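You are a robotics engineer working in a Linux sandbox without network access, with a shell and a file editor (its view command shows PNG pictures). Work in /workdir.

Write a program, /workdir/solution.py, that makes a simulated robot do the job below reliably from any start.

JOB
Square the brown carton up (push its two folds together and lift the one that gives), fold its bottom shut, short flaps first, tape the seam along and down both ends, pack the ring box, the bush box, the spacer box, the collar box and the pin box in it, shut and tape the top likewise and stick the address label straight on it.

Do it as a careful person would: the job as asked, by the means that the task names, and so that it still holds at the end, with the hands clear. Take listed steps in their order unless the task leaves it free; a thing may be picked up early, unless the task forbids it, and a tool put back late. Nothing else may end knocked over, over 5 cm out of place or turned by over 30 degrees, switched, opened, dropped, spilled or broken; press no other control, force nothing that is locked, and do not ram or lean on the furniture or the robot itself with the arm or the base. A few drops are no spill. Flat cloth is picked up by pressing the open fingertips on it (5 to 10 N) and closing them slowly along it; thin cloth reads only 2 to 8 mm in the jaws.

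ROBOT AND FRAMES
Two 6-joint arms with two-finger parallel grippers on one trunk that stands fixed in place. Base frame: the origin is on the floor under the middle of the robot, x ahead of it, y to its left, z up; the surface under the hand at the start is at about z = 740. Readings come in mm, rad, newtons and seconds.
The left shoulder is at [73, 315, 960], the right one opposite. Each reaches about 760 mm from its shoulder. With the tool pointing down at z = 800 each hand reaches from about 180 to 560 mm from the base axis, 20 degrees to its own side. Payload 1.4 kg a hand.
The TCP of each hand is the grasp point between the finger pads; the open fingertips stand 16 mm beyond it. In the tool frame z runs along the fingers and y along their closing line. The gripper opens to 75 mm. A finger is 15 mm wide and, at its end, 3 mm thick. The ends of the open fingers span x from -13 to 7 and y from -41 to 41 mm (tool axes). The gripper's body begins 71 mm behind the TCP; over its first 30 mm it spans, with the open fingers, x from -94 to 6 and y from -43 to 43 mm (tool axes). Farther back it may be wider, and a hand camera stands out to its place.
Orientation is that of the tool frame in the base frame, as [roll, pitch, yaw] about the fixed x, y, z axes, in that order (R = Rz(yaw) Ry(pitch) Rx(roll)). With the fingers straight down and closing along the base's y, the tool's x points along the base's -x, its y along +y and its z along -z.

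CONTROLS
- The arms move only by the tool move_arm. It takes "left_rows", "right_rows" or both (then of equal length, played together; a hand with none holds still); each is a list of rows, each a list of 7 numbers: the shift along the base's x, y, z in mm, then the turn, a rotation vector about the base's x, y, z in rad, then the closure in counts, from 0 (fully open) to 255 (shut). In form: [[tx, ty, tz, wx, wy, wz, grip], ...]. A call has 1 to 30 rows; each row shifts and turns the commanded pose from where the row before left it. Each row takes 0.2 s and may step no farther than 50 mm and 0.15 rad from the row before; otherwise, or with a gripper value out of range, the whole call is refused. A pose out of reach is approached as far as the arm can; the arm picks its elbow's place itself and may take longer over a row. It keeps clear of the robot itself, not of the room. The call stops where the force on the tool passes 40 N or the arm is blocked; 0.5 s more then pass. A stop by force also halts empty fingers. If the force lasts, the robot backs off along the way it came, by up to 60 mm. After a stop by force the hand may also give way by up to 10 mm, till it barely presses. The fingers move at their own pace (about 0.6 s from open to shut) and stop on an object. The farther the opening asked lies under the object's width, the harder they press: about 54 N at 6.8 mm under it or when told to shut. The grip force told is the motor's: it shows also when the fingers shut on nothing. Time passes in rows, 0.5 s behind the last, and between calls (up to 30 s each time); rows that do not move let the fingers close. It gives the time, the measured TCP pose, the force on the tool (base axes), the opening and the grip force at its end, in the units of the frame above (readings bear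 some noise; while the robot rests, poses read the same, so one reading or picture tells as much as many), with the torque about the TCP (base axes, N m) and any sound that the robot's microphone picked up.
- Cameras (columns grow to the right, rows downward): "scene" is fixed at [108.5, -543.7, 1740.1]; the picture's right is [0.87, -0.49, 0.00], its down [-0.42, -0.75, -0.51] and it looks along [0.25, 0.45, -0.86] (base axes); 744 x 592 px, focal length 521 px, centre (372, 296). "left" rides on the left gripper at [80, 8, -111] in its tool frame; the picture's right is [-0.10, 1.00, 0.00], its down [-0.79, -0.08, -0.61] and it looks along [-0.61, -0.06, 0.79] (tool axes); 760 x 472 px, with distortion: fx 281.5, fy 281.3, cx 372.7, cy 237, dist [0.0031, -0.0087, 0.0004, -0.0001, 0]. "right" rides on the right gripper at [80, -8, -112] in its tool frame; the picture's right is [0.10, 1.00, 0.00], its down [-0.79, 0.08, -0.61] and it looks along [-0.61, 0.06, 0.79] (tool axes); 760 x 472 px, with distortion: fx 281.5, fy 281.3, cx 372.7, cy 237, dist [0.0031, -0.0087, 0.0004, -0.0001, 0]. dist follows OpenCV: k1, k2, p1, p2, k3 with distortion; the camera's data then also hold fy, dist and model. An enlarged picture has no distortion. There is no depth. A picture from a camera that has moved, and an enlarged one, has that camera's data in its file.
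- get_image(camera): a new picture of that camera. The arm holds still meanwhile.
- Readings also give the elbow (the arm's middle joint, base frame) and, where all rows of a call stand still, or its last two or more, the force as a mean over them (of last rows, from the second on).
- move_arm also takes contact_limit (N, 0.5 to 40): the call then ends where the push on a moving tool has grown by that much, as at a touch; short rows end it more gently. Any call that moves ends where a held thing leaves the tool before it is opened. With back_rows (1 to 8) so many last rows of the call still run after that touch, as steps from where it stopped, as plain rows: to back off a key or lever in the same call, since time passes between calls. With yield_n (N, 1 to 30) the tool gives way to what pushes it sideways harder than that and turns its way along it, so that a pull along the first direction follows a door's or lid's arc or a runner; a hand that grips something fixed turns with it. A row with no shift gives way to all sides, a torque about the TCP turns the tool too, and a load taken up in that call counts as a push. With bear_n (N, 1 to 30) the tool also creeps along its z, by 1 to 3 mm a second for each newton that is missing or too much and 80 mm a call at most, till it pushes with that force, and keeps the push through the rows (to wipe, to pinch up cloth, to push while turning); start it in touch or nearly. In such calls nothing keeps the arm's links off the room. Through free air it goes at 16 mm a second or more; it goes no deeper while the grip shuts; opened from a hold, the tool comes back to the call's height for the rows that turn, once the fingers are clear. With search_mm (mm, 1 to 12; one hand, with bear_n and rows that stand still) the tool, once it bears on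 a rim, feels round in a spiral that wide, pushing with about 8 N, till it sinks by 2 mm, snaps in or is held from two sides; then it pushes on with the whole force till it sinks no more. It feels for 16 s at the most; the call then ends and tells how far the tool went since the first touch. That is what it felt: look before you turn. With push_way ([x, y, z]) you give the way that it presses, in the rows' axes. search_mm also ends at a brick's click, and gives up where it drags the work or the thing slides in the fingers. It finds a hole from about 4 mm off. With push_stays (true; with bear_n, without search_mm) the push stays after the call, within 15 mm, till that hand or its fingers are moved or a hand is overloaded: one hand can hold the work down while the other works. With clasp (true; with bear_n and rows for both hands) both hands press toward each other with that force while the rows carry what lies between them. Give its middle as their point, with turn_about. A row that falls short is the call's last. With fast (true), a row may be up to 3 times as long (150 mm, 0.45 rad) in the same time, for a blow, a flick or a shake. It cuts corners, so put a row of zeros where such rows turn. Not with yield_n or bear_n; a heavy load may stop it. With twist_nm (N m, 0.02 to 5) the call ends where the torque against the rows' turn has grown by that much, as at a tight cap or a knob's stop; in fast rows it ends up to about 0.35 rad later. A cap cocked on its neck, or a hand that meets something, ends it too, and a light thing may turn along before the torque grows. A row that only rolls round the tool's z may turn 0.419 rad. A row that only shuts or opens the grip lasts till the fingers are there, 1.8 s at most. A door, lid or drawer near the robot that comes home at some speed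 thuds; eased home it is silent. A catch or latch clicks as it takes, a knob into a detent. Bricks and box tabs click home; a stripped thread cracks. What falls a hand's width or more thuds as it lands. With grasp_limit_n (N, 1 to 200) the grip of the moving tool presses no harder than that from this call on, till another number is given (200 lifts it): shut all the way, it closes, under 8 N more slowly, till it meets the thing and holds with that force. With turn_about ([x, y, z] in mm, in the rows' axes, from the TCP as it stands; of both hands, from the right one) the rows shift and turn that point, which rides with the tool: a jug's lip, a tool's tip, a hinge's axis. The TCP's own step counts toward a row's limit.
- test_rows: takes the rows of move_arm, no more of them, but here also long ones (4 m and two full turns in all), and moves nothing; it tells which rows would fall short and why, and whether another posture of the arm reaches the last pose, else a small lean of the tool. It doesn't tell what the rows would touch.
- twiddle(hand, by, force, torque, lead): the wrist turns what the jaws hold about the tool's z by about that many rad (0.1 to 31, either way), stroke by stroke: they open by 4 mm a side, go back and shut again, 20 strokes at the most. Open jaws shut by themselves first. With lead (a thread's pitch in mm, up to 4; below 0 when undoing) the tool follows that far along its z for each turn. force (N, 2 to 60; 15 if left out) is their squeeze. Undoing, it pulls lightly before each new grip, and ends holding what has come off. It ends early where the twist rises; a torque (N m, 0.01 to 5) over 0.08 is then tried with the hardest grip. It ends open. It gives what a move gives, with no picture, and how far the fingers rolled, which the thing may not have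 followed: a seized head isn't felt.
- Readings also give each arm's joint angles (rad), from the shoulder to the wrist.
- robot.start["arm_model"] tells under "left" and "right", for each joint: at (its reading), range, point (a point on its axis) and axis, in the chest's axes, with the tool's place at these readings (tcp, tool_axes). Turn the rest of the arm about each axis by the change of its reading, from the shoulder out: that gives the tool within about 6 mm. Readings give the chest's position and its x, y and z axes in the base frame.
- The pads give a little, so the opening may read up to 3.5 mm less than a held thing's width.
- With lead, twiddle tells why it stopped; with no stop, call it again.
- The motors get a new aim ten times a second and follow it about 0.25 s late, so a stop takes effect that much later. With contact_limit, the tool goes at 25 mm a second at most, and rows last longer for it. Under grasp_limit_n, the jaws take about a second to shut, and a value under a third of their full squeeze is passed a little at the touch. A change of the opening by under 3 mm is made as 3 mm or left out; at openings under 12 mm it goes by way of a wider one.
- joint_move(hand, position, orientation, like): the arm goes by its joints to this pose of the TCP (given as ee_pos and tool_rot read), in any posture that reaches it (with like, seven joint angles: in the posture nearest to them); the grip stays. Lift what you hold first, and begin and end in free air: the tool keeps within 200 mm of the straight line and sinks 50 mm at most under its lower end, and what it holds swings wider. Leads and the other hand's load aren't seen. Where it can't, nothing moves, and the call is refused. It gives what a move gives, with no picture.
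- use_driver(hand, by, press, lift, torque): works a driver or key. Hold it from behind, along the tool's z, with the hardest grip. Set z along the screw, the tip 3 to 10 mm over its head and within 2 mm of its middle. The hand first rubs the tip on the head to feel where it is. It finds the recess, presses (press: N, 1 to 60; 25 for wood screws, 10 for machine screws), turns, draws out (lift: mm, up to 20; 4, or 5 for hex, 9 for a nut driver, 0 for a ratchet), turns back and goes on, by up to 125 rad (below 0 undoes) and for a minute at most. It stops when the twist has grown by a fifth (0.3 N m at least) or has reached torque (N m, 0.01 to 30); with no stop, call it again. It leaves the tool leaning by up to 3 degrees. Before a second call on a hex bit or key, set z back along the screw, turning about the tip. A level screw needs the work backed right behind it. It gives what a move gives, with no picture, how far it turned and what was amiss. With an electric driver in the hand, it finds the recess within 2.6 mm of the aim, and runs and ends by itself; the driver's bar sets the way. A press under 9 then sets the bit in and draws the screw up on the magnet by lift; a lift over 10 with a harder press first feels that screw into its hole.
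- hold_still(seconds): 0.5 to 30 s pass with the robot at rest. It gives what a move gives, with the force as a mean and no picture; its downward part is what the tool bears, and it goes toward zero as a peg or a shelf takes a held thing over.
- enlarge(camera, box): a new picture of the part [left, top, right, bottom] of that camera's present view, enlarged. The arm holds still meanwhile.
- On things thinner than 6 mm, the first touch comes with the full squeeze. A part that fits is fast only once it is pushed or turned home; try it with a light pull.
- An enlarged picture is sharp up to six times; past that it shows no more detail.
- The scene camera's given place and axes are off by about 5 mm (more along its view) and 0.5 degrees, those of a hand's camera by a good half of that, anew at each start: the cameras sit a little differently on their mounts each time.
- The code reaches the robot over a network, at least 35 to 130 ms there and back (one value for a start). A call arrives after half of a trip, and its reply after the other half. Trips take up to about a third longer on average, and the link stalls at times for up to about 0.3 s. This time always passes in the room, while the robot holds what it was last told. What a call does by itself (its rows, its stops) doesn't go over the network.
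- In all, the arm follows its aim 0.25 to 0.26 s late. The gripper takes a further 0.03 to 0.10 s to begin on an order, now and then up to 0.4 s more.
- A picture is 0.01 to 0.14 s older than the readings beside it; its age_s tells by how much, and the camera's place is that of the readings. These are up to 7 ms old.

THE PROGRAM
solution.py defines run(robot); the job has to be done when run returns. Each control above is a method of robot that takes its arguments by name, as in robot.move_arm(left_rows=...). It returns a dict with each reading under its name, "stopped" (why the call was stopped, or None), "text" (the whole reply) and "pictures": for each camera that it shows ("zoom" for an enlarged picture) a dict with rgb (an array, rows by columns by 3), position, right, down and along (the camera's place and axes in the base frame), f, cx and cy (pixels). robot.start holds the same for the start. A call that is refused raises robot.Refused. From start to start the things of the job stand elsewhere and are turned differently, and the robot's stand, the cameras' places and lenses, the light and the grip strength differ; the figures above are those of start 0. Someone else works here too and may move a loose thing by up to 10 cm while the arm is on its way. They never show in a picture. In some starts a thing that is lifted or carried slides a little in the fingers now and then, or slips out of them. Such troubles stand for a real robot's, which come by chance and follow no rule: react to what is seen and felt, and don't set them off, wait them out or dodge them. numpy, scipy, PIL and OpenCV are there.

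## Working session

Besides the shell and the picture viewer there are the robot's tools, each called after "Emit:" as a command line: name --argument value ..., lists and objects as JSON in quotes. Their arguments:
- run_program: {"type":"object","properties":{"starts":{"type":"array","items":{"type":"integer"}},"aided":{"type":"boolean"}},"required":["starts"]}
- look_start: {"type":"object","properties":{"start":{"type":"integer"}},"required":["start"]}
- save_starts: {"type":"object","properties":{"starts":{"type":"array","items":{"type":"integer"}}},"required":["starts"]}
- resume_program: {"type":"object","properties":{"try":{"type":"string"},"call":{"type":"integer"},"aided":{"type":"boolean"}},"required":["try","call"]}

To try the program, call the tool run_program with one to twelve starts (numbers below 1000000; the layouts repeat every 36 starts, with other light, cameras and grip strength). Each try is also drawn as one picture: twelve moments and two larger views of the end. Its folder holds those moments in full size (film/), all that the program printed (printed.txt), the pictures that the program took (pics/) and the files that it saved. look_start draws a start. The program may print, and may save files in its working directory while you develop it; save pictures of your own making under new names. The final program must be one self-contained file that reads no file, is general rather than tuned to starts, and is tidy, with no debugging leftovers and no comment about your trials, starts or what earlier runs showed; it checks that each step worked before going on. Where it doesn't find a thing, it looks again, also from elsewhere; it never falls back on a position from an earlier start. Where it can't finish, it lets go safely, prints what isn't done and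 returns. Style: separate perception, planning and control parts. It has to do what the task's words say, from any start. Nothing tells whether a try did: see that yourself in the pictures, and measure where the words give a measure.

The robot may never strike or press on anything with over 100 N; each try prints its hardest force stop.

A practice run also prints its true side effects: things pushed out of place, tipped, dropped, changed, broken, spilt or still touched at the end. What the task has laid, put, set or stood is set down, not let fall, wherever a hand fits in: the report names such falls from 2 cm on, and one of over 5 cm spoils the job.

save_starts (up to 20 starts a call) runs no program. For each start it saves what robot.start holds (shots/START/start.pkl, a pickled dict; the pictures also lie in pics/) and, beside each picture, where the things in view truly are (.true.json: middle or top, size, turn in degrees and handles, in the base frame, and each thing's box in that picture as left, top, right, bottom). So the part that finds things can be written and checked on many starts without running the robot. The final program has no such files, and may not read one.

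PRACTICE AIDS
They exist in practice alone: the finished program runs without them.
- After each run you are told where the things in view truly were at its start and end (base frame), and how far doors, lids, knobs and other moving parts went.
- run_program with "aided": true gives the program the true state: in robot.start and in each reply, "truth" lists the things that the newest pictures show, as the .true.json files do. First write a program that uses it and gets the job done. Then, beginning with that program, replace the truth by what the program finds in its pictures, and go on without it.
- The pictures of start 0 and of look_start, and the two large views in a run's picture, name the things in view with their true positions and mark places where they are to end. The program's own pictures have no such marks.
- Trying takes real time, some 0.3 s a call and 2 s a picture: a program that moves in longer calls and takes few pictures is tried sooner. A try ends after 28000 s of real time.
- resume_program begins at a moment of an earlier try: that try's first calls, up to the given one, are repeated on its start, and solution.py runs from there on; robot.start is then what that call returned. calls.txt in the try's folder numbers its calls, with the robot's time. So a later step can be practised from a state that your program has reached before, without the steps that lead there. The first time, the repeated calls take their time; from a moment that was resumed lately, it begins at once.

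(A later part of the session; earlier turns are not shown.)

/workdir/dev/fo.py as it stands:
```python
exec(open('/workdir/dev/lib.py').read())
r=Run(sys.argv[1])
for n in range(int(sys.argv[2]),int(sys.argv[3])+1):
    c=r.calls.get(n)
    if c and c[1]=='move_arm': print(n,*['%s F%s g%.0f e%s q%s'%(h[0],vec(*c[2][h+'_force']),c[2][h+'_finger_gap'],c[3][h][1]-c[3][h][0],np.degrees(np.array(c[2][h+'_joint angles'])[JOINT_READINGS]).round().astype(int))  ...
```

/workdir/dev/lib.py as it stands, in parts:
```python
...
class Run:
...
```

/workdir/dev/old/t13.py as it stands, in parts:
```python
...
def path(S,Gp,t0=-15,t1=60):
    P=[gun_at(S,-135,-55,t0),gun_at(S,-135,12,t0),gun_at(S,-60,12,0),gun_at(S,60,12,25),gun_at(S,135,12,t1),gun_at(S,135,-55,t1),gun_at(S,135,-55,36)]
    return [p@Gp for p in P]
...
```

```bash
cd /workdir && sed -n 1,260p src/60_skills.py
```

```text
# =============================================================================
# Control: the hands' skills
# =============================================================================

class Skill:
    def __init__(self, mover):
        self.mover, self.rig, self.world = mover, mover.rig, mover.world


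class Porter(Skill):
    """Picks up and sets down the boxes and the tape gun."""

    def hover(self, grasp, pose):
        self.rig.jaws(**{grasp.hand: grasp.gap})
        self.mover.travel(**{grasp.hand: (pose @ grasp.hold).backed(HOVER)})

    def holds(self, grasp):
        return abs(self.rig[grasp.hand].opening - grasp.width + 1.5) < 5

    def pick(self, grasp, pose, solids, weight, middle):
        """Lift the thing at pose, which is made of the solids and has its weight at middle."""
        hand, tool, arm = grasp.hand, pose @ grasp.hold, self.rig[grasp.hand]
        self.mover.travel(**{hand: tool.backed(HOVER)})
        self.mover.move(80, **{hand: tool.backed(26)})
        self.rig.settle(hand)
        self.mover.move(50, **{hand: tool})
        self.rig.settle(hand, within=2.5, tries=1)
        self.rig.jaws(3, **{hand: 0})
        if not self.holds(grasp):
            self.rig.jaws(2, **{hand: grasp.gap})
            self.mover.move(80, **{hand: tool.backed(HOVER)})
            raise Trouble('the grasp missed')
        held = pose @ grasp.held
        arm.carried, arm.load = seen_from(held, solids), (weight, held.local(middle))
        self.mover.move(80, **{hand: [tool.shifted(0, 0, 20), held.shifted(0, 0, 30).backed(30)]})

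    def lower(self, hand, tool):
        """Ease what the hand holds onto its support."""
        self.rig.settle(hand)
        self.mover.move(45, **{hand: tool.shifted(0, 0, -1)})
        self.rig[hand].load = None
        self.mover.move(**{hand: tool})

    def release(self, hand, gap):
        self.rig[hand].carried, self.rig[hand].load = [], None
        self.rig.jaws(2, **{hand: gap})

    def put(self, grasp, pose):
        """Set the thing down on the table at pose."""
        hand, tool = grasp.hand, pose @ grasp.held
        self.mover.travel(**{hand: tool.shifted(0, 0, 50)})
        self.mover.move(80, **{hand: tool.shifted(0, 0, 14)})
        self.lower(hand, tool)
        self.release(hand, grasp.width + 12)
        self.mover.move(90, **{hand: tool.backed(HOVER)})

    def pack(self, grasp, way):
        """Take the box along its way into the carton and leave it there; the hand ends above the carton."""
        hand, line = grasp.hand, [frame @ grasp.held for frame in way]
        self.mover.travel(**{hand: line[0]})
        self.mover.move(**{hand: line[1:3]})
        self.rig.settle(hand)
        self.mover.move(80, **{hand: line[3:5]})
        self.lower(hand, line[5])
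        if not self.holds(grasp) or self.rig[hand].pose.p[2] > line[5].p[2] + 14:
            self.mover.move(80, **{hand: line[4::-1]})
            raise Trouble('the box does not go into its place')
        self.release(hand, grasp.width + 7)
        self.mover.move(80, **{hand: line[4:1:-1]})


class Squarer(Skill):
    """Opens the flat carton: the left fingertips stop one fold while the right ones lift the other."""

    STOP, OVERBENT = LENGTH / 2 + 1, 138.0

    def __init__(self, mover):
        super().__init__(mover)
        self.flat, self.gap = flat_frame(self.world.carton), 16.0

    def hover(self):
        self.rig.jaws(left=0, right=0)
        self.mover.travel(**{hand: drag_pose(hand, self.flat, 50) for hand in SIDE})

    def drag(self, path):
        push = {hand: pressing(-5 * UP) for hand in SIDE}
        self.hover()
        self.mover.move(50, **{hand: drag_pose(hand, self.flat, 14) for hand in SIDE})
        self.mover.move(40, push=push, rest=1, **{hand: drag_pose(hand, self.flat, 9) for hand in SIDE})
        routes = {hand: [drag_pose(hand, frame, 9) for frame in path] for hand in SIDE}
        self.mover.move(80, push={hand: pressing(2.2 * unit(route[-1].p - route[-3].p) - 5 * UP) for hand, route in routes.items()}, **routes)
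        self.flat, self.world.carton = path[-1], raised(path[-1], FLAT)
        self.mover.move(60, **{hand: drag_pose(hand, self.flat, 50) for hand in SIDE})

    def straddle(self, angle, y=0.0, z=-1.0):
        return straddle_pose(self.flat, angle, self.gap, y, z)

    def squeeze(self, angles, force, lift, speed=40, rest=0, stop=STOP, y=0.0):
        """Push the folds together while the right one goes through the angles."""
        push = {'left': pressing(self.flat.R @ vec(0, -force, -2.5 - max(lift, 0))), 'right': pressing(self.flat.R @ vec(0, force, lift))}
        self.mover.move(speed, push=push, rest=rest, left=stop_pose(self.flat, stop), right=[self.straddle(angle, y) for angle in angles])

    def take_hold(self, angle):
        """Get the fingers to both folds of the carton, whose end walls are raised by angle."""
        self.gap, off = (16.0, -7) if angle < 30 else (30.0, -3)
        self.rig.jaws(left=0, right=self.gap)
        self.mover.travel(left=stop_pose(self.flat, 146, 30), right=self.straddle(angle, off, 5).backed(30))
        self.mover.move(50, left=stop_pose(self.flat, 146, 4), right=self.straddle(angle, off, 6))
        self.rig.settle(*SIDE)
        self.squeeze([angle], 0, -2, 30, 1, 144, off)
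        if angle < 30:
            self.squeeze([angle], 0, -2, 35, 0, 106, 12)
            felt = self.flat.local(self.rig['left'].pose.at(0, 3, 16))[1]
            self.flat = self.flat.shifted(self.flat.R[:, 1] * (felt - self.STOP))
        else:
            self.squeeze([angle], 0, -2, 35)

    def crack(self, angle):
        """Push the folds together and lift the one that gives."""
        self.squeeze([angle], 8, -2, 30, 2)
        self.squeeze([max(angle, 9)], 12, 1)
        for force in (17, 23):
            self.squeeze([max(angle, 10)], force, force / 12, rest=2)
        self.squeeze([max(angle, 12)], 7, 0.6, rest=1)
        self.squeeze(np.linspace(max(angle, 20), 40, 3), 5.5, 0, 60)

    def overbend(self, angle, seconds):
        """Fold the carton past square and hold it there, so that it springs back to square."""
        self.gap = 26.0
        self.rig['right'].grip = closure(self.gap)
        if angle < 85:
            self.squeeze(np.linspace(angle + 5, 90, 7), 5, -1, 70)
        self.squeeze(np.linspace(95, 108, 3), 4.5, -3, 50)
        angles = np.linspace(110, self.OVERBENT, 8)
        self.mover.move(40, push={'right': pressing(self.flat.R @ vec(0, 2, -7))}, right=[self.straddle(angle) for angle in angles],
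                        left=[stop_pose(self.flat, 98 + 78 * math.tan(rad(angle - 90)), 3) for angle in angles])
        self.rig.call('hold_still', seconds=max(0.5, seconds))
        self.mover.move(60, left=stop_pose(self.flat, 210, 30), right=[self.straddle(angle, -2, 2) for angle in np.linspace(130, 100, 5)])
        self.mover.move(60, right=[self.straddle(90, -10, 20), self.straddle(85, -40, 45)])

    def open(self, angle, seconds):
        self.take_hold(angle)
        if angle < 30:
            self.crack(angle)
        self.world.carton = raised(self.flat, 90)
        self.overbend(max(angle, 40), seconds)


class Folder(Skill):
    """Bends the upper flaps with shut fingertips."""

    def __init__(self, mover):
        super().__init__(mover)
        self.rim, self.angles = self.world.carton.rim, self.world.carton.upper

    def flap_push(self, hand, kind, force, first):
        """A push square to a flap that grows to force as the flap turns from its first angle."""
        way, hinge = {short_pose: (vec(0, 1, 0), vec(0, LENGTH / 2, 0)), spread_pose: (vec(0, -1, 0), vec(0, LENGTH / 2, 0)),
                      long_pose: (vec(1, 0, 0), vec(WIDTH / 2, 0, 0))}[kind]
        way, hinge = SIDE[hand] * way, SIDE[hand] * hinge
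        turns, shares = ((0, 18, 90), (0, 0.5, 1)) if kind is long_pose else ((0, 60), (0, 1))

        def push(pose):
            tip = self.rim.local(pose.at(TIP)) - hinge
            angle = wrap(deg(math.atan2(-tip @ way, tip[2])) - 50) + 50
            return wrench(pose, -force * np.interp(angle - first, turns, shares) * self.rim.R @ (cos(angle) * way + sin(angle) * UP), TIP)

        return push

    def turn(self, kind, force, spans, rest=0, first=0.0, **options):
        """Take the hands' flaps of one kind through their spans of angles."""
        self.mover.move(70, push={hand: self.flap_push(hand, kind, force, first) for hand in spans}, rest=rest,
                        **{hand: [kind(hand, self.rim, angle, **options.get(hand, {})) for angle in np.linspace(*span, 10)]
                           for hand, span in spans.items()})

    def bent(self, **angles):
        self.world.carton = self.world.carton.bent(**angles)

    def reach_shorts(self, hands):
        self.rig.jaws(**dict.fromkeys(hands, 0))
        self.mover.travel(**{hand: short_entry(hand, self.rim, self.angles[hand]) for hand in hands})
        self.mover.move(60, **{hand: short_pose(hand, self.rim, self.angles[hand], 7) for hand in hands})
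        self.rig.settle(*hands)

    def crease_shorts(self, hands):
        """Fold short flaps far into the empty carton, so that they stay down."""
        self.reach_shorts(hands)
        self.turn(short_pose, 5, {hand: (self.angles[hand], 175) for hand in hands})
        self.bent(**dict.fromkeys(hands, 100))
        self.mover.move(80, **{hand: short_exit(hand, self.rim) for hand in hands})

    def shut_long(self, hand):
        """Press the hand's long flap shut and keep it so."""
        start = min(40, self.angles[LONG_FLAP[hand]])
        self.mover.travel(**{hand: long_pose(hand, self.rim, start, 20)})
        self.rig.settle(hand)
        self.turn(long_pose, 8, {hand: (start, 95)}, rest=2, first=start - 2)
        self.bent(**{LONG_FLAP[hand]: 90})

    def crease_longs(self):
        """Press the long flaps shut in turn, so that they stay half shut. One hand backs the carton while the other pushes."""
        self.rig.jaws(left=0, right=0)
        for hand, other in OTHER.items():
            flap = LONG_FLAP[hand]
            if self.angles[flap] < HALF_SHUT:
                self.mover.travel(**{hand: long_pose(hand, self.rim, self.angles[flap], 20), other: backing_pose(other, self.rim, 26)})
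                self.rig.settle(other)
                self.mover.move(40, **{other: backing_pose(other, self.rim, 3)})
                self.shut_long(hand)
                self.bent(**{flap: 48})
                self.mover.move(80, **{hand: long_exit(hand, self.rim), other: backing_pose(other, self.rim, 26)})

    def spread(self, hands):
        """Bend short flaps outward, out of the way of the packing."""
        starts = {hand: -self.angles[hand] for hand in hands}
        self.rig.jaws(**dict.fromkeys(hands, 0))
        self.mover.travel(**{hand: spread_pose(hand, self.rim, angle, 35, 115) for hand, angle in starts.items()})
        self.mover.move(60, **{hand: spread_pose(hand, self.rim, angle, 30, 72) for hand, angle in starts.items()})
        self.rig.settle(*hands)
        self.turn(spread_pose, 3.5, {hand: (angle, 130) for hand, angle in starts.items()})
        self.bent(**dict.fromkeys(hands, -66))
        self.mover.move(80, **{hand: [spread_pose(hand, self.rim, angle) for angle in np.linspace(130, 50, 6)]
                               + [spread_pose(hand, self.rim, 45, 10, 100)] for hand in hands})

    def shut_over_goods(self):
        """Fold the right short flap to stay, and hold the left one down until a long flap lies over it."""
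        spans = {hand: (self.angles[hand], 97) for hand in SIDE}
        self.reach_shorts(SIDE)
        self.turn(short_pose, 3, spans, first=min(self.angles[hand] for hand in SIDE) - 5, left={'aside': 32})
        self.turn(short_pose, 5, {'right': (97, 175)})
        self.bent(left=97, right=100)
        self.mover.move(80, right=short_exit('right', self.rim))
        self.shut_long('right')
        held = self.rig['left'].aim
        self.mover.move(80, left=[held.shifted(self.rim.R @ vec(0, y, z)) for y, z in ((15, 14), (110, 45))])
        self.shut_long('left')
        self.bent(near=48, far=48)
        self.mover.move(80, **{hand: long_exit(hand, self.rim) for hand in SIDE})


Prop = namedtuple('Prop', 'pose down back')     # the left hand's pose, its press from above and its share of the roller's push


class Taper(Skill):
    """Runs the tape gun up the right end, along the seam and down the left end, while the left hand holds the carton."""

    def __init__(self, eyes, prop_force):
        super().__init__(eyes.mover)
        self.eyes, self.seam, self.grasp, self.prop_force = eyes, self.world.carton.seam, TAPE_GRASP, prop_force
        self.prop, self.rips = None, 0

    @property
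    def roller(self):
        return self.seam.local((self.rig['right'].pose @ self.grasp.inverse()).at(ROLLER))

    def hand(self, u, z, lean):
        return gun_over(self.seam, u, z, lean) @ self.grasp
```

```bash
cd /workdir && cat src/34_table_plan.py
```

```text
# =============================================================================
# Planning: grasps, and where on the table everything happens
# =============================================================================

Grasp = namedtuple('Grasp', 'hand hold held width gap')     # the tool in the thing's frame, before and after it shuts
HOVER, BERTH = 55.0, 10.0
SLOTS = {'ring box': (0, 76, 0), 'bush box': (0, 76, 40), 'spacer box': (31, 2, 0),
         'collar box': (-28, 2, 0), 'pin box': (0, 6, 32)}        # across, along and height over the carton's floor


def hand_for(pose):
    return 'left' if pose.p[1] > -80 else 'right'


def box_grasps(box, tilted=False):
    """Ways (cost, grasp) to take a box from above."""
    options = []
    for turn, lean, roll, shift in product((0, 180, 90, 270), (0, 12, -12, 25, -25, 40, -40),
                                           (0, 12, -12, 22, -22) if tilted else (0,), (0, 12, -12)):
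        length, width = 2 * box.half[[1, 0] if turn % 180 else [0, 1]]
        if width < 68:
            point = rot_z(turn) @ vec(shift, 0, box.half[2] - 3 - abs(lean) / 10)
            hold, held = (Pose(point, rot_z(turn) @ rot_x(angle) @ rot_y(lean) @ DOWN) for angle in (roll, 0))
            for play in {min(play, FULL_GAP - width) for play in (22, 14)}:
                cost = abs(lean) / 6 + abs(roll) / 2.5 + abs(shift) / 6 + (22 - play) / 2 + 8 * (width > length)
                options.append((cost, Grasp(hand_for(box.pose), hold, held, width, width + play)))
    return options


def grasp_room(grasp, pose, solids):
    """The room that the hand has as it comes down on a thing at pose."""
    tool = pose @ grasp.hold
    line = [tool.backed(distance) for distance in (0, 25, HOVER)]
    spare = margin(grasp.hand, line + [tool.shifted(0, 0, 30)])
    if spare < 0:
        return 2.5 * spare - 20
    taken = sweep(on_tool=hand_points(grasp.gap), **{grasp.hand: line})
    return min(2.5 * spare, clearance(taken.points, solids), 4 * (taken.points[:, 2].min() - TABLE))


def packing_way(name, box, grasp, carton, turn):
    """The box's frames from beside the carton, over the spread short flap, to its slot."""
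    across, along, height = SLOTS[name]
    side, top = SIDE[grasp.hand], height + 2 * box.half[2] - (DEPTH - 2 * CARD) + 2
    tops = ((0, side * 225, 98), (0, side * 150, 95), (0.3 * across, along, 58), (0.4 * across, along, max(18, top + 40)),
            (across, along, min(top + 45, max(-10, top + 20))), (across, along, top))
    return [carton.rim @ Pose(vec(x, y, z - box.half[2]), rot_z(turn)) for x, y, z in tops]


def best_packing(name, box, carton, solids):
    """The grasp and the box's way into the carton, or twice None."""
    walls = carton.solids()

    def room(choice):
        grasp, turn = choice
        line = [frame @ grasp.hold for frame in packing_way(name, box, grasp, carton, turn)]
        spare = margin(grasp.hand, line)
        if spare < 0:
            return 2.5 * spare - 20
        taken = sweep(on_tool=hand_points(grasp.width + 4), **{grasp.hand: line})
        return min(taken.room(solids), 3 * clearance(taken.points, walls) + 6, 1.5 * grasp_room(grasp, box.pose, solids + walls))

    options = [(cost, (grasp, turn)) for cost, grasp in box_grasps(box) for turn in (90, -90) if abs(grasp.hold.R[1, 1]) > 0.9]
    (grasp, turn), worth = best_of(options, room, 18)
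    return (grasp, packing_way(name, box, grasp, carton, turn)) if worth > 0 else (None, None)


def best_grasp(box, solids):
    """The grasp of a box that has most room, and that room."""
    grasp, worth = best_of(box_grasps(box, True), lambda grasp: 2 * grasp_room(grasp, box.pose, solids), 24)
    return grasp, worth / 2


def best_parking(box, grasp, table, solids, busy):
    """A frame for the grasped box on the table that is out of the way of the busy points."""
    grasp = grasp._replace(hold=grasp.held, gap=grasp.width + 12)
    side, height, options = SIDE[grasp.hand], TABLE + box.half[2], []
    for x, y in product(range(200, 600, 14), range(230, 680, 14)):
        middle = vec(x, side * y, height)
        if on_table(table, middle) > 35 and clearance(middle[None], solids) > 25 and np.linalg.norm(busy - middle, axis=1).min() > 35:
            cost = norm(middle - box.pose.p) / 200 + abs(math.hypot(x - 60, y - 300) - 330) / 50
            options += [(cost + abs(wrap(yaw - box.pose.yaw)) / 100, flat_pose(x, side * y, yaw, height)) for yaw in range(0, 360, 30)]

    def room(pose):
        there = box._replace(pose=pose)
        points = there.points()
        least = min(on_table(table, points).min() + 5, there.distance(busy).min() - BERTH, clearance(points, solids))
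        if least < 0:
            return least - 20
        return min(least + 6, grasp_room(grasp, pose, solids), max(grasp_room(other, pose, solids) for other in upright_grasps(there)))

    pose, worth = best_of(options, room, 22) if options else (None, -1)
    if worth < 0:
        raise Trouble('no free place for the box')
    return pose


def upright_grasps(box):
    return [grasp for cost, grasp in box_grasps(box) if cost < 0.6]


def gun_grasp(hold):
    return Grasp('right', hold, hold, 20.0, 50.0)


def drooped_head(tool, gun):
    """Where the gun's head would come to if it turned a little between the pads."""
    return gun_solids(tool @ Pose(np.zeros(3), rot_y(10 * np.sign(tool.R[:, 1] @ gun.R[:, 1]))) @ tool.inverse() @ gun)[2:3]


def gun_sweep(gun):
    return sweep(gun_solids(gun), hand_points(50), right=[(gun @ hold).backed(height) for hold in (TAPE_GRASP, CARRY_GRASP)
                                                           for height in (0, HOVER + 15)])


def best_gun_rest(world, busy):
    """Where the gun can lie out of the way such that the hand can take it either way."""
    fixtures, boxes = world.fixtures(), list(world.boxes.values())
    options = [(abs(x - 340) / 60 + abs(y + 380) / 80 + abs(yaw + 82) / 10, flat_pose(x, y, yaw, TABLE + GUN_HEIGHT))
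               for x, y, yaw in product(range(230, 460, 20), range(-460, -290, 20), range(-110, -49, 10))]

    def room(gun):
        solids = gun_solids(gun)
        least = min(on_table(world.table, gun.at(np.array([(60, 0, 0), GUN_ROLL, (150, -20, 0)]))).min() - 15, clearance(busy, solids))
        if least < 0:
            return least - 20
        taken = gun_sweep(gun)
        return min(least, taken.room(fixtures), 25) - 2 * (clearance(taken.points, boxes) < 20)

    gun, worth = best_of(options, room, 25)
    if worth < -5:
        raise Trouble('no free place for the tape gun')
    return gun


def best_place(world, wanted, spans, carton, *works):
    """The place (x, y, yaw) near the wanted one where the carton stands on the table and each work(place) has room."""
    fixtures = world.fixtures()

    def room(place):
        low = np.vstack([panel.corners for panel in carton.moved(place).solids()])
        least = on_table(world.table, place + 0.8 * (low[low[:, 2] < TABLE + 5] - place)).min()
        for work in works:
            least = min(least, work(place).room(fixtures)) if least > -10 else least
        return least

    return best_of([(norm(np.multiply(step, (1, 1, 4))) / 12, np.add(wanted, step)) for step in product(*spans)], room, 22)[0]


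def place_clear_of(world, gun):
    """The nearest place for the carton that leaves room to lay the gun down."""
    carton, solids = world.carton, world.solids('carton')
    needed = sweep(gun_solids(gun), hand_points(50), right=[(gun @ CARRY_GRASP).backed(height) for height in (0, HOVER)]).points

    def room(place):
        least = clearance(needed, carton.moved(place).solids())
        if least < 0 or norm(place - carton.place) < 1:
            return least
        return min(least, carry_sweep(carton, slide_path(carton, place), solids).room(solids))

    steps = product((-20, 0, 20), (0, 30, 50, 70, 90), (0, -10, -20))
    return best_of([(norm(step) / 12, carton.place + step) for step in steps], room, 18)[0]


def low_points(sweeps):
    """The sweeps' points near the table, thinned out."""
    points = np.vstack([step.points for step in sweeps])
    points = points[points[:, 2] < TABLE + 90]
    return points[np.unique(np.rint(points / 12), axis=0, return_index=True)[1]]


class Layout:
    """Where each step is done with the carton, and the space that the steps take."""

    def __init__(self, world):
        near = (range(-80, 61, 20), range(-75, 26, 25), (0,))
        turned = (range(-60, 61, 20), range(-50, 51, 25), range(-12, 7, 6))
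        fixtures, flat, lying = world.fixtures(), flat_frame(world.carton), raised(ORIGIN, 90)
        standing = lying.moved(lying.place, 90)
        closed = standing.bent(**SHUT_FLAPS)
        tipped = closed.moved(closed.place, 90)
        upright = tipped.moved(tipped.place, 90).inverted()
        full = upright.bent(**SHUT_FLAPS)
        taken = []

        def carried(carton, start, make_path):
            return lambda place: carry_sweep(carton.moved(start), make_path(carton.moved(start), place), fixtures)

        def choose(wanted, spans, carton, *works):
            place = best_place(world, wanted, spans, carton, *works)
            taken.extend(work(place) for work in works)
            return place

        def packing(place):
            return spreading_sweep(upright.moved(place)) | folding_sweep(upright.moved(place), -68)

        self.squaring = choose((410, 15, 0), near, lying, lambda place: squaring_sweep(flat_pose(*place)),
                               lambda place: sweep([flat_solids(frame)[0] for frame in drag_path(flat, flat_pose(*place), fixtures)[3:]]))
        self.folding = choose((400, 0, 0), near, standing, lambda place: folding_sweep(standing.moved(place)),
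                              carried(lying, self.squaring, tumble_path))
        self.bottom = choose((425, -115, 48), turned, closed, lambda place: taping_sweep(closed.moved(place), EMPTY_PROP),
                             carried(closed, self.folding, slide_path))
        self.tipping = choose((420, 0, 0), (near[0], near[1], (0, 12, 24)), tipped, carried(closed, self.bottom, tumble_path))
        self.packing = choose((390, 0, 0), near, upright, packing, carried(tipped, self.tipping, tumble_path))
        self.top = choose((440, -85, 36), turned, full, lambda place: taping_sweep(full.moved(place), FULL_PROP) | labelling_sweep(full.moved(place)),
                          carried(full, self.packing, slide_path))
        self.open_carton = upright.moved(self.packing).bent(left=-66, right=-66)
        taken.append(sweep([flat_solids(frame)[0] for frame in drag_path(flat, flat_pose(*self.squaring), fixtures)]))
        self.gun_rest = best_gun_rest(world, low_points(taken))
        self.busy = low_points(taken + [gun_sweep(self.gun_rest)])
        self.verdicts = {}

    def misplaced(self, name, world):
        """Whether a box lies in the way, or where it could not be packed from."""
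        box = world.boxes[name]
        key = (name, *box.pose.p)
        if key not in self.verdicts:
            self.verdicts[key] = (box.distance(self.busy).min() < BERTH - 4
                                  or not best_packing(name, box, self.open_carton, world.fixtures())[0])
        return self.verdicts[key]
```

```bash
cd /workdir && sed -n 260,430p src/60_skills.py; cat dev/dev.py
```

```text
    def roll(self, *places, push=(0, 0), speed=35, rest=0):
        """Move the roller through places (u, z, lean), pushing along u and z."""
        routes = {'right': [self.hand(*place) for place in places]}
        pushes = {'right': pressing(self.seam.R @ vec(push[0], 0, push[1]), self.grasp.local(ROLLER))}
        if self.prop:
            routes['left'], pushes['left'] = self.prop.pose, pressing(self.seam.R @ vec(-self.prop.back * push[0], 0, -self.prop.down))
        self.mover.move(speed, push=pushes, rest=rest, **routes)
        *cut, running = self.rig.heard.split('snap')
        self.rips = running.count('rip') + (0 if cut else self.rips)

    def anchor(self, axis, expected):
        """Shift the seam's frame to where the roller feels the carton."""
        self.seam = self.seam.shifted(self.seam.R[:, axis] * (self.roller[axis] - expected))

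    def press_on(self, place, way, force=ROLLER_PUSH):
        """Press the roller on by degrees, so that it finds the carton gently."""
        for share in (0.35, 0.65, 1.0):
            self.roll(place, push=share * force * vec(*way), rest=1)
            if way[0] and share < 1:
                self.anchor(0, place[0])

    def let_go(self, *line):
        self.prop = None
        self.mover.move(70, left=line)

    def give_up(self, *line):
        """Take the gun off, then the left hand along the line."""
        self.roll((-200, 35, START_LEAN), speed=60)
        self.let_go(*line)
        raise Trouble('the tape does not take')

    def first_end(self):
        carton = self.world.carton
        clasp, _ = best_clasp('left', carton, [carton.pose], self.world.solids('carton'))
        away, close, on = (carton.pose @ off_wall('left', clasp, distance) for distance in (28, 7, 0))
        self.rig.jaws(left=CLASP_GAP)
        self.mover.travel(right=self.hand(*ROLLER_WAY[0]), left=away)
        self.grasp = self.eyes.gun_hold()
        self.mover.move(70, right=self.hand(-155, -TAB, START_LEAN), left=close)
        self.rig.settle(*SIDE)
        self.prop = Prop(on, 0, 0.9)
        for force in ROLLER_PUSH * vec(1.1, 1.5):
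            self.press_on((-WALL, -TAB, START_LEAN), (1, 0), force)
            self.roll((-WALL, -8, START_LEAN), push=(force, 0))
            self.anchor(0, -WALL)
            self.roll((-WALL - 3, -8, START_LEAN))
            if self.rips:
                return self.let_go(away)
            self.roll((-WALL - 12, -12, START_LEAN), (-WALL - 12, -TAB, START_LEAN), speed=60)
        self.give_up(away)

    def hold_flaps(self):
        self.rig.jaws(left=72)
        self.mover.travel(left=roof_pose(self.seam, 10, 95))
        self.mover.move(80, left=roof_pose(self.seam, 0, 68))
        self.rig.settle('left')
        for z, force, gap in ((27, 5, 72), (6, 9, 60), (1, 12, 36)):
            self.rig['left'].grip = closure(gap)
            self.mover.move(50, push={'left': pressing(-force * UP)}, rest=1, left=roof_pose(self.seam, 0, z))
        self.prop = Prop(self.rig['left'].aim, 12, 0)
        self.world.carton = self.world.carton.bent(**SHUT_FLAPS)

    def along_seam(self):
        rips = self.rips
        self.roll((-WALL, 18, START_LEAN), (-98, 20, START_LEAN), speed=50)
        self.press_on((-100, 12, -12), (0, -1))
        self.roll((-40, 12, -10), push=(0.5, -ROLLER_PUSH))
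        if self.rips <= rips:
            self.give_up(roof_pose(self.seam, 0, 40), roof_pose(self.seam, 10, 95))
        self.let_go(roof_pose(self.seam, 6, 12), roof_pose(self.seam, 40, 45))
        self.rig['left'].grip = closure(10)
        self.mover.stand_aside('left')
        self.roll((0, 12, 0), (60, 12, 15), (113, 12, 30), push=(0.5, -ROLLER_PUSH), speed=45)
        self.anchor(2, 12)

    def second_end(self):
        self.roll((115, 18, 30), (142, 17, 50), (146, -14, END_LEAN), speed=45)
        self.rig.settle('right')
        pose, _ = best_prop(self.seam, self.prop_force)
        self.mover.travel(left=pose.shifted(0, 0, 25))
        allowed = (force for force in self.prop_force * vec(1, 0.75, 0.5)
                   if self.rig.allows(left=[strained('left', pose.shifted(0, 0, -12), -force * UP, TIP)] * 4,
                                      right=second_end_postures(self.seam)))
        self.prop = Prop(pose, next(allowed, 3), 0.3)
        self.roll((138, -14, END_LEAN), rest=1)
        self.press_on((WALL, -14, END_LEAN), (-1, 0))
        self.roll((WALL, -TAB, END_LEAN), push=(-ROLLER_PUSH, 0))
        self.roll((WALL + 6, -TAB, END_LEAN))
        self.let_go(pose.shifted(0, 0, 30))
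        self.mover.stand_aside('left')
        self.roll(*ROLLER_WAY[-2:], speed=80)

    def tape(self):
        """The world keeps the long flaps as half shut until the tape has been seen to hold them."""
        loose = self.world.carton
        try:
            self.first_end()
            self.hold_flaps()
            self.along_seam()
            self.second_end()
        finally:
            self.world.carton = loose


class Labeller(Skill):
    """Takes the label with the left hand and presses it on with the right one."""

    def __init__(self, mover):
        super().__init__(mover)
        self.pinch = best_pinch(self.world.label, self.world.solids('feeder'))
        self.target = label_frame(self.world.carton)

    def left(self, x, z, pitch=28):
        return pinch_pose(self.target, x, z, self.pinch._replace(pitch=pitch))

    def peel(self):
        line = peeling_line(self.world.label, self.pinch)
        self.rig.jaws(left=26)
        self.mover.travel(left=line[0])
        self.rig.settle('left')
        self.mover.move(40, left=line[1])
        self.rig.settle('left')
        self.rig.jaws(3, left=0)
        self.mover.move(50, left=line[2:])
        level = pinch_pose(ORIGIN, PINCH_AT, 0, self.pinch._replace(pitch=0))
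        self.rig['left'].carried = seen_from(level, [block(ORIGIN, (-57, -38, -25), (50, 38, 5))])

    def bring(self):
        self.rig.jaws(right=0)
        self.mover.travel(left=self.left(PINCH_AT, 85, 20), right=dab_pose(self.target, 120, 70))
        self.rig.settle('left')

    def dab(self, x, force=6):
        self.mover.move(50, right=dab_pose(self.target, x, 14))
        self.rig.settle('right')
        self.mover.move(30, push={'right': pressing(-force * UP)}, rest=2, right=dab_pose(self.target, x, 0))

    def lift_dab(self, x, z=14):
        self.mover.move(40, right=dab_pose(self.target, x, z))

    def press_down(self):
        self.rig.jaws(right=0)
        self.mover.travel(right=dab_pose(self.target, 40, 50))
        for x in (40, 0, -40):
            self.dab(x)
            self.lift_dab(x, 20)
        self.lift_dab(-40, 50)

    def stick(self):
        self.mover.move(40, left=self.left(PINCH_AT, 45, 20))
        self.rig.settle('left', within=1.0)
        self.mover.move(30, left=[self.left(PINCH_AT, 15, 20), self.left(PINCH_AT, 8)])
        self.rig.settle('left')
        self.lift_dab(55, 40)
        self.dab(42, 5)
        self.lift_dab(42)
        self.dab(5)
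        self.rig['left'].carried = []
        self.rig.jaws(2, left=9)
        self.mover.move(30, left=[self.left(-57, 10), self.left(-72, 12), self.left(-100, 20)])
        self.mover.move(left=self.left(-130, 75))
        self.lift_dab(5)
        self.lift_dab(-38, 25)
        self.dab(-38)
        self.lift_dab(-38, 50)

# ---------------- dev only
import pickle, base64, os, sys, io, zlib, time, traceback
np.set_printoptions(precision=1, suppress=True, linewidth=200)
def plain(o):
    if isinstance(o,Pose): return ('POSE',o.p,o.R)
    if isinstance(o,(Block,Drum)): return [plain(v) for v in o]
    if isinstance(o,dict): return {k:plain(v) for k,v in o.items()}
    if isinstance(o,list): return [plain(v) for v in o]
    return o
def unplain(o):
    if isinstance(o,tuple) and len(o)==3 and isinstance(o[0],str) and o[0]=='POSE': return Pose(o[1],o[2])
    if isinstance(o,dict): return {k:unplain(v) for k,v in o.items()}
    if isinstance(o,list): return [unplain(v) for v in o]
    return o
_G=globals()
def dumps(o,known={}):
    ids={id(v):k for k,v in _G.items() if (isinstance(v,type) and getattr(v,'__module__',None)==Pose.__module__) or k in('TAPE_GRASP','CARRY_GRASP')}
    ids.update({id(v):k for k,v in known.items() if v is not None})
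    class P(pickle.Pickler):
        def persistent_id(s,x): return ids.get(id(x))
        def reducer_override(s,x): return (Relief,(x.corner,x.cell,x.heights)) if isinstance(x,Relief) else NotImplemented
    f=io.BytesIO(); P(f,4).dump(o); return zlib.compress(f.getvalue())
def loads(b,known={}):
    class U(pickle.Unpickler):
        def persistent_load(s,k): return known[k] if k in known else _G[k]
    return U(io.BytesIO(zlib.decompress(b))).load()
class D: n=0; t=0; T={}; calls=[]; views=[]; states={}; fits=[]; job=None; step=0; static=None; truths={}; fresh={}; trace=None
def note(*a):
    if D.trace is None: D.trace=open('trace.txt','w')
    print('%4d %5.0fs'%(D.n,D.t),*a,file=D.trace,flush=True)
def known():
    j=D.job; return dict(ROBOT=j.rig.robot,BUSY=j.layout and j.layout.busy,CLUTTER=j.world.clutter if j.layout else None)
def mark():
    j=D.job
    if j.layout and D.static is None: D.static=dumps(dict(BUSY=j.layout.busy,CLUTTER=j.world.clutter))
    D.states[D.n]=dumps((j,D.step,D.n,D.T),known())
def wrapm(cls,name,before=None,after=None):
    f=getattr(cls,name)
    def g(s,*a,**k):
        if before: before(s,*a,**k)
        r=f(s,*a,**k)
        if after: after(s,r,*a,**k)
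        return r
    setattr(cls,name,g)
def brief(T):
    short=lambda k: ''.join(w[0] for w in k.split()[2:4])
    return ' '.join('%s=%.0f'%(short(k),t['now']) for k,t in sorted(T.items(),key=lambda a:a[0].split()[3:4]+a[0].split()[2:3]) if 'now' in t)
def gauge(p):
    j=D.job; g=getattr(j,'gauge',None); return vec(*p) if g is None else g.at(vec(*p))
def install():
    def called(s,r,name,**a):
        if name=='test_rows': D.n+=TESTN; note('  test',r['text'][:200]); return
        D.n+=1; D.t=r.get('time_s',D.t); D.t0=getattr(D,'t0',None) or D.t
        if D.t-D.t0>CAP or D.troubles>MAXT: raise RuntimeError('dev cap')
        T={t['name']:t for t in r.get('truth') or []}
        if name in('get_image','enlarge'): D.T.update(T); D.truths[D.n]=T; D.fresh.update(T)
        elif name!='get_image': D.fresh={}
        D.calls.append((D.n,name,{k:v for k,v in r.items() if k not in('pictures','truth')},{h:(s[h].aim.p,s[h].pose.p) for h in SIDE}))
        for l in (r.get('text') or '').split('\n'):
            if 'out of reach' in l or l.startswith('heard'): note('  !',l[:160])
        if r.get('stopped'): note('  !! stopped',r['stopped'],*[(h,s[h].force,s[h].pose.p-s[h].aim.p) for h in SIDE])
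    wrapm(Rig,'call',after=called)
    def looked(s,V,*hands):
        for i,v in enumerate(V): v.n=D.n-len(V)+i+1; D.views.append(v)
    wrapm(Rig,'look',after=looked)
    def moving(s,speed=0,turn=0,push=None,rest=0,**routes):
        for h,r in routes.items():
            for p in ([r] if isinstance(r,Pose) else r):
                q,m=solve_arm(h,p)
                if m<0.5: note('  !! reach',h,p.p,q,round(m,1)); break
    wrapm(Rig,'move',before=moving)
    f=find_carton
    def fc(views,guesses,loose,hiders=()):
        t=time.process_time(); c,fit=f(views,guesses,loose,hiders); D.fits.append(([v.n for v in views],guesses,loose,hiders,c,fit)); T=D.fresh; e=''
        if 'brown carton' in T and 'brown carton back wall' in T: e='err %s'%(c.pose.p-gauge((vec(*T['brown carton']['centre'])+T['brown carton back wall']['centre'])/2))
        note('carton',c.place,'z %.0f up %.2f shear %.1f'%(c.pose.p[2],c.pose.R[2,2],c.shear),' '.join('%s=%.0f'%(k[0],c.upper[k]) for k in('left','right','near','far')),'fit %.2f'%fit,'moved',c.place-guesses[0].place,e,'|',brief(T),'%.1fs'%(time.process_time()-t)); return c,fit
    _G['find_carton']=fc
    def tell(name,pose,dyaw=0,off=(0,0,0),period=180):
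        t=D.fresh.get(name); j=D.job
        note(name,pose.p,'%.0f'%pose.yaw,*(['err',pose.at(off)-gauge(t['centre']),'%.1f'%wrap(pose.yaw-t['yaw']-dyaw-getattr(j,'gauge',ORIGIN).yaw,period),'tilt',t.get('tilt')] if t else []))
        mark()
    wrapm(Eyes,'locate_box',after=lambda s,r,name,*a: tell(name,s.world.boxes[name].pose,0,period=90))
    wrapm(Eyes,'locate_gun',after=lambda s,r: tell('red tape gun',s.world.gun,0,(93,17.5,0)))
    wrapm(Eyes,'locate_label',after=lambda s,r: tell('address label',s.world.label,90))
    wrapm(Eyes,'gun_hold',after=lambda s,r: note('hold',r.p,'%.1f'%deg(math.asin(r.R[0,2])),'true tilt',D.fresh.get('red tape gun',{}).get('tilt')))
    wrapm(Eyes,'locate_carton',after=lambda s,r,*a,**k: mark())
    def surveyed(s,r):
        W=s.world; P=[(b.pose.p,vec(*D.T[n]['centre'])) for n,b in W.boxes.items() if n in D.T]
        if P:
            P+=[(W.label.p,vec(*D.T['address label']['centre']))]; A,B=np.array(P)[:,0],np.array(P)[:,1]; a,b=A-A.mean(0),B-B.mean(0)
            R=rot_z(deg(math.atan2((b[:,0]*a[:,1]-b[:,1]*a[:,0]).sum(),(b[:,:2]*a[:,:2]).sum()))); D.job.gauge=Pose(A.mean(0)-R@B.mean(0),R); note('gauge',D.job.gauge.p,D.job.gauge.yaw,np.abs(D.job.gauge.at(B)-A).max())
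        note('flat',flat_frame(W.carton).p,'%.1f'%flat_frame(W.carton).yaw,'gun',W.gun.p,W.gun.yaw,'label',W.label.p,{n:b.pose.p[:2] for n,b in W.boxes.items()})
    wrapm(Eyes,'survey',after=surveyed)
    wrapm(Job,'look_over',after=lambda s,r: note('layout',*[getattr(s.layout,k) for k in 'squaring folding bottom tipping packing top'.split()],s.layout.gun_rest.p,s.layout.gun_rest.yaw))
    def arg(a): return '%s/%.0f'%(a.p,a.yaw) if isinstance(a,Pose) else '%s lean %.0f gap %.0f'%(a.hand,deg(math.acos(-a.hold.R[2,2])),a.gap) if isinstance(a,Grasp) else '' if isinstance(a,list) and a and not isinstance(a[0],str) else str(a)
    for cls,names in ((Porter,'pick put pack'),(Squarer,'drag take_hold crack overbend'),(Folder,'crease_shorts shut_long spread shut_over_goods'),(Taper,'hold_flaps first_end along_seam second_end'),(Labeller,'peel bring stick'),(Mover,'carry recover')):
        for n in names.split():
            if hasattr(cls,n): wrapm(cls,n,before=lambda s,*a,n=n,**k: note('>',n,*[arg(x) for x in a]))
    wrapm(Taper,'roll',after=lambda s,r,*a,**k: note('   roll',a[-1],k.get('push',''),s.roller))
    wrapm(Porter,'pick',after=lambda s,r,g,*a: note('   gap %.1f'%s.rig[g.hand].opening))
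    wrapm(Squarer,'squeeze',after=lambda s,r,*a,**k: note('   squeeze',a[0][-1],a[1],*[s.flat.local(s.rig[h].pose.p)-s.flat.local(s.rig[h].aim.p) for h in SIDE]))
    ts=tape_share; _G['tape_share']=lambda t: (note('   tape share %.2f'%ts(t)),ts(t))[1]
    def recovering(s): note('TROUBLE',sys.exc_info()[1] or '')
    _G['print']=lambda *a,**k: (_print(*a,**k), 'file' in k or (note('PRINT',*a),setattr(D,'troubles',D.troubles+1)))
_print=print
def save():
    V={v.n:(v.hand,v.read,v.bend,v.gap,v.pose,v.arms) for v in D.views}
    pickle.dump(dict(static=D.static,states=D.states,calls=D.calls,truths=D.truths,views=dumps(V),fits=dumps([(*f[:3],[],*f[4:]) for f in D.fits])),open('log.pkl','wb'))
def snap(cam='scene',X=None,rr=260):
    rig=D.job.rig
    if X is None: return rig.call('get_image',camera=cam)
    p=D.job.scene; d=np.array(X,float)-p['position']; z=d@p['along']; u=p['cx']+p['f']*(d@p['right'])/z; v=p['cy']+p['f']*(d@p['down'])/z; h=rr*p['f']/z; W,H=744,592
    rig.call('enlarge',camera='scene',box=[int(max(0,u-h*W/H)),int(max(0,v-h)),int(min(W,u+h*W/H)),int(min(H,v+h))])
TESTN=1; CAP=2500; MAXT=3; D.troubles=0
def extra(job): pass
def run(robot):
    install()
    if RESUME:
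        static,state=pickle.loads(base64.b64decode(RESUME)); D.static=static; K=loads(static) if static else {}
        D.job,D.step,D.n,D.T=loads(state,dict(K,ROBOT=robot))
    else:
        D.job=Job(robot); D.job.scene={k:v for k,v in robot.start['pictures']['scene'].items() if k!='rgb'}
    job=D.job; steps=job.steps()+[('gun back',job.put_gun_back)]
    if RESUME: job.eyes.sure=False
    try:
        extra(job)
        while D.step<min(LAST+1,len(steps)):
            note('==',D.step,steps[D.step][0]); mark()
            if not job.attempt(*steps[D.step]): print('FAILED',steps[D.step][0]); break
            D.step+=1
        else:
            mark()
            if D.step==len(steps): job.attempt('clear',job.finish); print('All done.')
    except Exception: print(traceback.format_exc()[-900:])
    save()
def state():
    T=D.fresh; c=D.job.world.carton; W=[(k.split()[2][0],c.pose.local(gauge(t['centre'])),t.get('tilt')) for k,t in T.items() if k.endswith(('left wall','right wall','back wall'))]
    note('      #',*['%s%s'%w[:2] for w in sorted(W,key=lambda w:w[0])],brief(T),*['%s %s'%(h[0].upper(),c.rim.local(D.job.rig[h].pose.at(TIP))) for h in SIDE])
def filming(cls,name,rows=4,rr=230,X=None):
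    "take scene pictures all through that method"
    def on(s,*a,**k): D.film=(rows,rr,X)
    def off(s,r,*a,**k): D.film=None
    wrapm(cls,name,before=on,after=off)
D.film=None; _send=Rig.send
def send(s,commands,**o):
    if not D.film: return _send(s,commands,**o)
    rows,rr,X=D.film; n=len(next(iter(commands.values()))); heard=''
    for i in range(0,n,rows):
        ok=_send(s,{h:c[i:i+rows] for h,c in commands.items()},**o); heard+=s.heard; stopped=s.stopped
        if n>1: snap(X=D.job.world.carton.pose.p+50*UP if X is None else X(),rr=rr); state()
        s.heard,s.stopped=heard,stopped
        if not ok: return False
    return True
Rig.send=send
```

```bash
cd /workdir && grep -n "BOXES = " -A4 src/*.py && ls runs | tail -12 && cat dev/tr.sh && dev/tr.sh 082 | grep -n -i "pack\|spacer\|collar" | head -30
```

```text
src/24_things.py:7:BOXES = {'ring box': ('blue', (72, 54, 40)), 'bush box': ('yellow', (70, 48, 34)), 'spacer box': ('green', (66, 46, 30)),
src/24_things.py-8-         'collar box': ('white', (64, 50, 32)), 'pin box': ('red', (70, 40, 28))}
src/24_things.py-9-BENCH = (vec(190, -660), vec(760, 660))        # where things are looked for
src/24_things.py-10-
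src/24_things.py-11-
079_start1
080_start1
081_start1
082_start1
083_start1
084_start1
085_start1
086_start1
087_start1
088_start1
089_start1
090_start1
#!/bin/bash
# tr.sh RUN [from-call] : the trace without tracebacks
for d in /workdir/runs/$1*; do echo "-- $(basename $d)"; grep -E '^ *[0-9]+ +[0-9]+s ' $d/trace.txt | awk -v a=${2:-0} -v b=${3:-99999} '$1>=a && $1<=b' | grep -v 'PRINT ^^^' | sed -E 's/ +/ /g; s/\[ /[/g; s/\. /  /g; s/ +/ /g' | cut -c1-${W:-200}; done
7: 403 756s == 6 pack the ring box
11: 416 784s > pack left lean 0 gap 75 
13: 431 808s == 7 pack the bush box
17: 443 828s > pack left lean 0 gap 70 
19: 461 857s == 8 pack the spacer box
20: 466 868s spacer box [531.1 294.8 755 ] 159 err [-2.4 1.6 0 ] -0.0 tilt 0
23: 474 878s > pack left lean 25 gap 68 
25: 491 904s == 9 pack the collar box
26: 496 914s collar box [457.5 401.3 756 ] 93 err [2 -2.7 0 ] -1.2 tilt 0
29: 504 925s > pack left lean 12 gap 72 
31: 520 952s == 10 pack the pin box
39: 547 996s > pack right lean 12 gap 62 
```

```bash
cd /workdir && cat dev/zm.py | head -30; ls runs/082_start1/pics | sed -n 1,200p | tr '\n' ' ' | cut -c1-1500; python3 dev/fo.py 082 474 492 left | cut -c1-200; python3 - <<'E'
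import sys; sys.path.insert(0,'dev')
from lib import *
r=Run('082_start1')
for n,T in r.truths.items():
    if 455<n<530:
        print(n,{k:(np.round(t['centre']).tolist(),t.get('yaw'),t.get('tilt')) for k,t in T.items() if k in('ring box','bush box','spacer box','collar box','brown carton')})
E
```

```text
import sys,glob,numpy as np,cv2
from PIL import Image
# zm.py RUN kind first last cols width [step]
d=sorted(glob.glob('/workdir/runs/%s*'%sys.argv[1]))[0]; F=sorted(glob.glob(d+'/pics/*_%s.png'%sys.argv[2]),key=lambda f:int(f.split('/')[-1].split('_')[0])); print(len(F))
a,b,cols,w=map(int,sys.argv[3:7]); F=F[a:b:int(sys.argv[7]) if len(sys.argv)>7 else 1]; ims=[]
for f in F:
    im=np.array(Image.open(f).convert('RGB')); im=cv2.resize(im,(w,int(w*(0.8 if sys.argv[2] in('zoom','scene') else 0.62))),interpolation=cv2.INTER_AREA); cv2.putText(im,f.split('/')[-1][:-4],(4,14),0,0.45,(255,255,0),1); ims.append(im)
while len(ims)%cols: ims.append(ims[0]*0)
Image.fromarray(np.vstack([np.hstack(ims[i:i+cols]) for i in range(0,len(ims),cols)])).save('/workdir/view/a.png')
435_right.json 435_right.png 448_left.json 448_left.png 449_right.json 449_right.png 461_left.json 461_left.png 462_right.json 462_right.png 468_left.json 468_left.png 487_left.json 487_left.png 490_left.json 490_left.png 491_right.json 491_right.png 496_left.json 496_left.png 518_left.json 518_left.png 521_left.json 521_left.png 522_right.json 522_right.png 528_left.json 528_left.png 549_left.json 549_left.png 552_left.json 552_left.png 553_right.json 553_right.png 559_left.json 559_left.png 579_left.json 579_left.png 582_left.json 582_left.png 583_right.json 583_right.png 589_right.json 589_right.png 606_right.json 606_right.png 622_right.json 622_right.png 626_left.json 626_left.png 627_right.json 627_right.png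 648_left.json 648_left.png 649_right.json 649_right.png 662_left.json 662_left.png 663_right.json 663_right.png 677_left.json 677_left.png 678_right.json 678_right.png 683_right.json 683_right.png 
474 l F[ 9.3 -0.7 -4.1] g46 e[ 4.5 -1.4  1.6] q[ -2  34  96  23  82 -19]
475 l F[-0.5  0.6  1.2] g46 e[ 3.2 -1.9  3.7] q[  6  21  89  67  67 -83]
476 l F[-9.6  7.4 -3.2] g46 e[ 1.3 -1.8  4.9] q[ 35  37  72  53  71 -52]
477 l F[0.5 0.4 1.3] g46 e[ 4.2 -3.6  5.4] q[ 35  37  72  52  71 -51]
478 l F[ 0.3 -0.6  1.9] g46 e[ 1.3 -2.4  1.7] q[ 35  37  73  52  71 -52]
479 l F[-10.7   5.1  -0.9] g46 e[ 2.3 -0.7  5.5] q[ 33  46  75  43  70 -53]
480 l F[-3.   0.2  1.5] g46 e[ 6.2 -4.5  6. ] q[ 34  46  75  41  70 -53]
481 l F[ 1.2 -1.3  1.2] g46 e[ 0.4 -1.   1.1] q[ 34  46  75  42  70 -53]
482 l F[ 0.  -0.4 16.4] g46 e[ 3.  -2.6 41.3] q[ 34  47  76  40  70 -52]
483 l F[ 0.1  1.  16.8] g46 e[ 2.9 -4.2 39.9] q[ 34  47  76  40  70 -52]
484 l F[ 2.9 -1.4  5. ] g52 e[0.  0.6 6.4] q[ 34  50  78  36  71 -53]
485 l F[-0.2  1.5 -3.7] g52 e[ 2.9 -0.2 -0.1] q[ 35  38  72  54  71 -52]
486 l F[ 0.3  0.7 -4.4] g52 e[ 1.2  1.  -0.3] q[ 35  38  72  54  71 -52]
488 l F[ 4.8 -3.7  4.7] g52 e[ 1.8 -0.3  1.6] q[28  8 72 77 79 24]
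489 l F[ 6.3 -4.7  5.1] g52 e[1.7 0.2 1.4] q[28  8 72 78 80 24]
492 l F[ 5.5 -3.1  4.5] g52 e[1.6 0.9 1.5] q[27  8 72 78 80 24]
457 {'brown carton': ([514.0, 1.0, 792.0], -90.0, 90), 'ring box': ([426.0, 74.0, 767.0], -180.0, 0), 'bush box': ([429.0, 77.0, 804.0], -1.0, 0), 'spacer box': ([546.0, 300.0, 755.0], 70.0, 0), 'collar box': ([467.0, 410.0, 756.0], 5.0, 0)}
460 {'brown carton': ([514.0, 1.0, 792.0], -90.0, 90), 'ring box': ([426.0, 74.0, 767.0], -180.0, 0), 'bush box': ([429.0, 77.0, 804.0], -1.0, 0), 'spacer box': ([546.0, 300.0, 755.0], 70.0, 0), 'collar box': ([467.0, 410.0, 756.0], 5.0, 0)}
461 {'brown carton': ([514.0, 1.0, 792.0], -90.0, 90), 'ring box': ([426.0, 74.0, 767.0], -180.0, 0), 'bush box': ([429.0, 77.0, 804.0], -1.0, 0), 'spacer box': ([546.0, 300.0, 755.0], 70.0, 0), 'collar box': ([467.0, 410.0, 756.0], 5.0, 0)}
466 {'brown carton': ([514.0, 1.0, 792.0], -90.0, 90), 'ring box': ([426.0, 74.0, 767.0], -180.0, 0), 'bush box': ([429.0, 77.0, 804.0], -1.0, 0), 'spacer box': ([546.0, 300.0, 755.0], 70.0, 0), 'collar box': ([467.0, 410.0, 756.0], 5.0, 0)}
487 {'brown carton': ([516.0, 1.0, 792.0], -90.0, 90), 'ring box': ([428.0, 73.0, 767.0], -179.0, 0), 'bush box': ([431.0, 76.0, 804.0], 0.0, 0), 'spacer box': ([459.0, 1.0, 777.0], -5.0, 42), 'collar box': ([467.0, 410.0, 756.0], 5.0, 0)}
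490 {'brown carton': ([516.0, 1.0, 792.0], -90.0, 90), 'ring box': ([428.0, 73.0, 767.0], -179.0, 0), 'bush box': ([431.0, 76.0, 804.0], 0.0, 0), 'spacer box': ([459.0, 1.0, 777.0], -5.0, 42), 'collar box': ([467.0, 410.0, 756.0], 5.0, 0)}
491 {'brown carton': ([516.0, 1.0, 792.0], -90.0, 90), 'ring box': ([428.0, 73.0, 767.0], -179.0, 0), 'bush box': ([431.0, 76.0, 804.0], 0.0, 0), 'spacer box': ([459.0, 1.0, 777.0], -5.0, 42), 'collar box': ([467.0, 410.0, 756.0], 5.0, 0)}
496 {'brown carton': ([516.0, 1.0, 792.0], -90.0, 90), 'ring box': ([428.0, 73.0, 767.0], -179.0, 0), 'bush box': ([431.0, 76.0, 804.0], 0.0, 0), 'spacer box': ([459.0, 1.0, 777.0], -5.0, 42), 'collar box': ([467.0, 410.0, 756.0], 5.0, 0)}
516 {'brown carton': ([516.0, 1.0, 792.0], -90.0, 90), 'ring box': ([428.0, 73.0, 767.0], -179.0, 0), 'bush box': ([431.0, 76.0, 804.0], 0.0, 0), 'spacer box': ([468.0, 1.0, 759.0], 1.0, 0), 'collar box': ([398.0, -1.0, 760.0], -180.0, 0)}
519 {'brown carton': ([516.0, 1.0, 792.0], -90.0, 90), 'ring box': ([428.0, 73.0, 767.0], -179.0, 0), 'bush box': ([431.0, 76.0, 804.0], 0.0, 0), 'spacer box': ([468.0, 1.0, 759.0], 1.0, 0), 'collar box': ([398.0, -1.0, 760.0], -180.0, 0)}
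520 {'brown carton': ([516.0, 1.0, 792.0], -90.0, 90), 'ring box': ([428.0, 73.0, 767.0], -179.0, 0), 'bush box': ([431.0, 76.0, 804.0], 0.0, 0), 'spacer box': ([468.0, 1.0, 759.0], 1.0, 0), 'collar box': ([398.0, -1.0, 760.0], -180.0, 0)}
525 {'brown carton': ([516.0, 1.0, 792.0], -90.0, 90), 'ring box': ([428.0, 73.0, 767.0], -179.0, 0), 'bush box': ([431.0, 76.0, 804.0], 0.0, 0), 'spacer box': ([468.0, 1.0, 759.0], 1.0, 0), 'collar box': ([398.0, -1.0, 760.0], -180.0, 0)}
```

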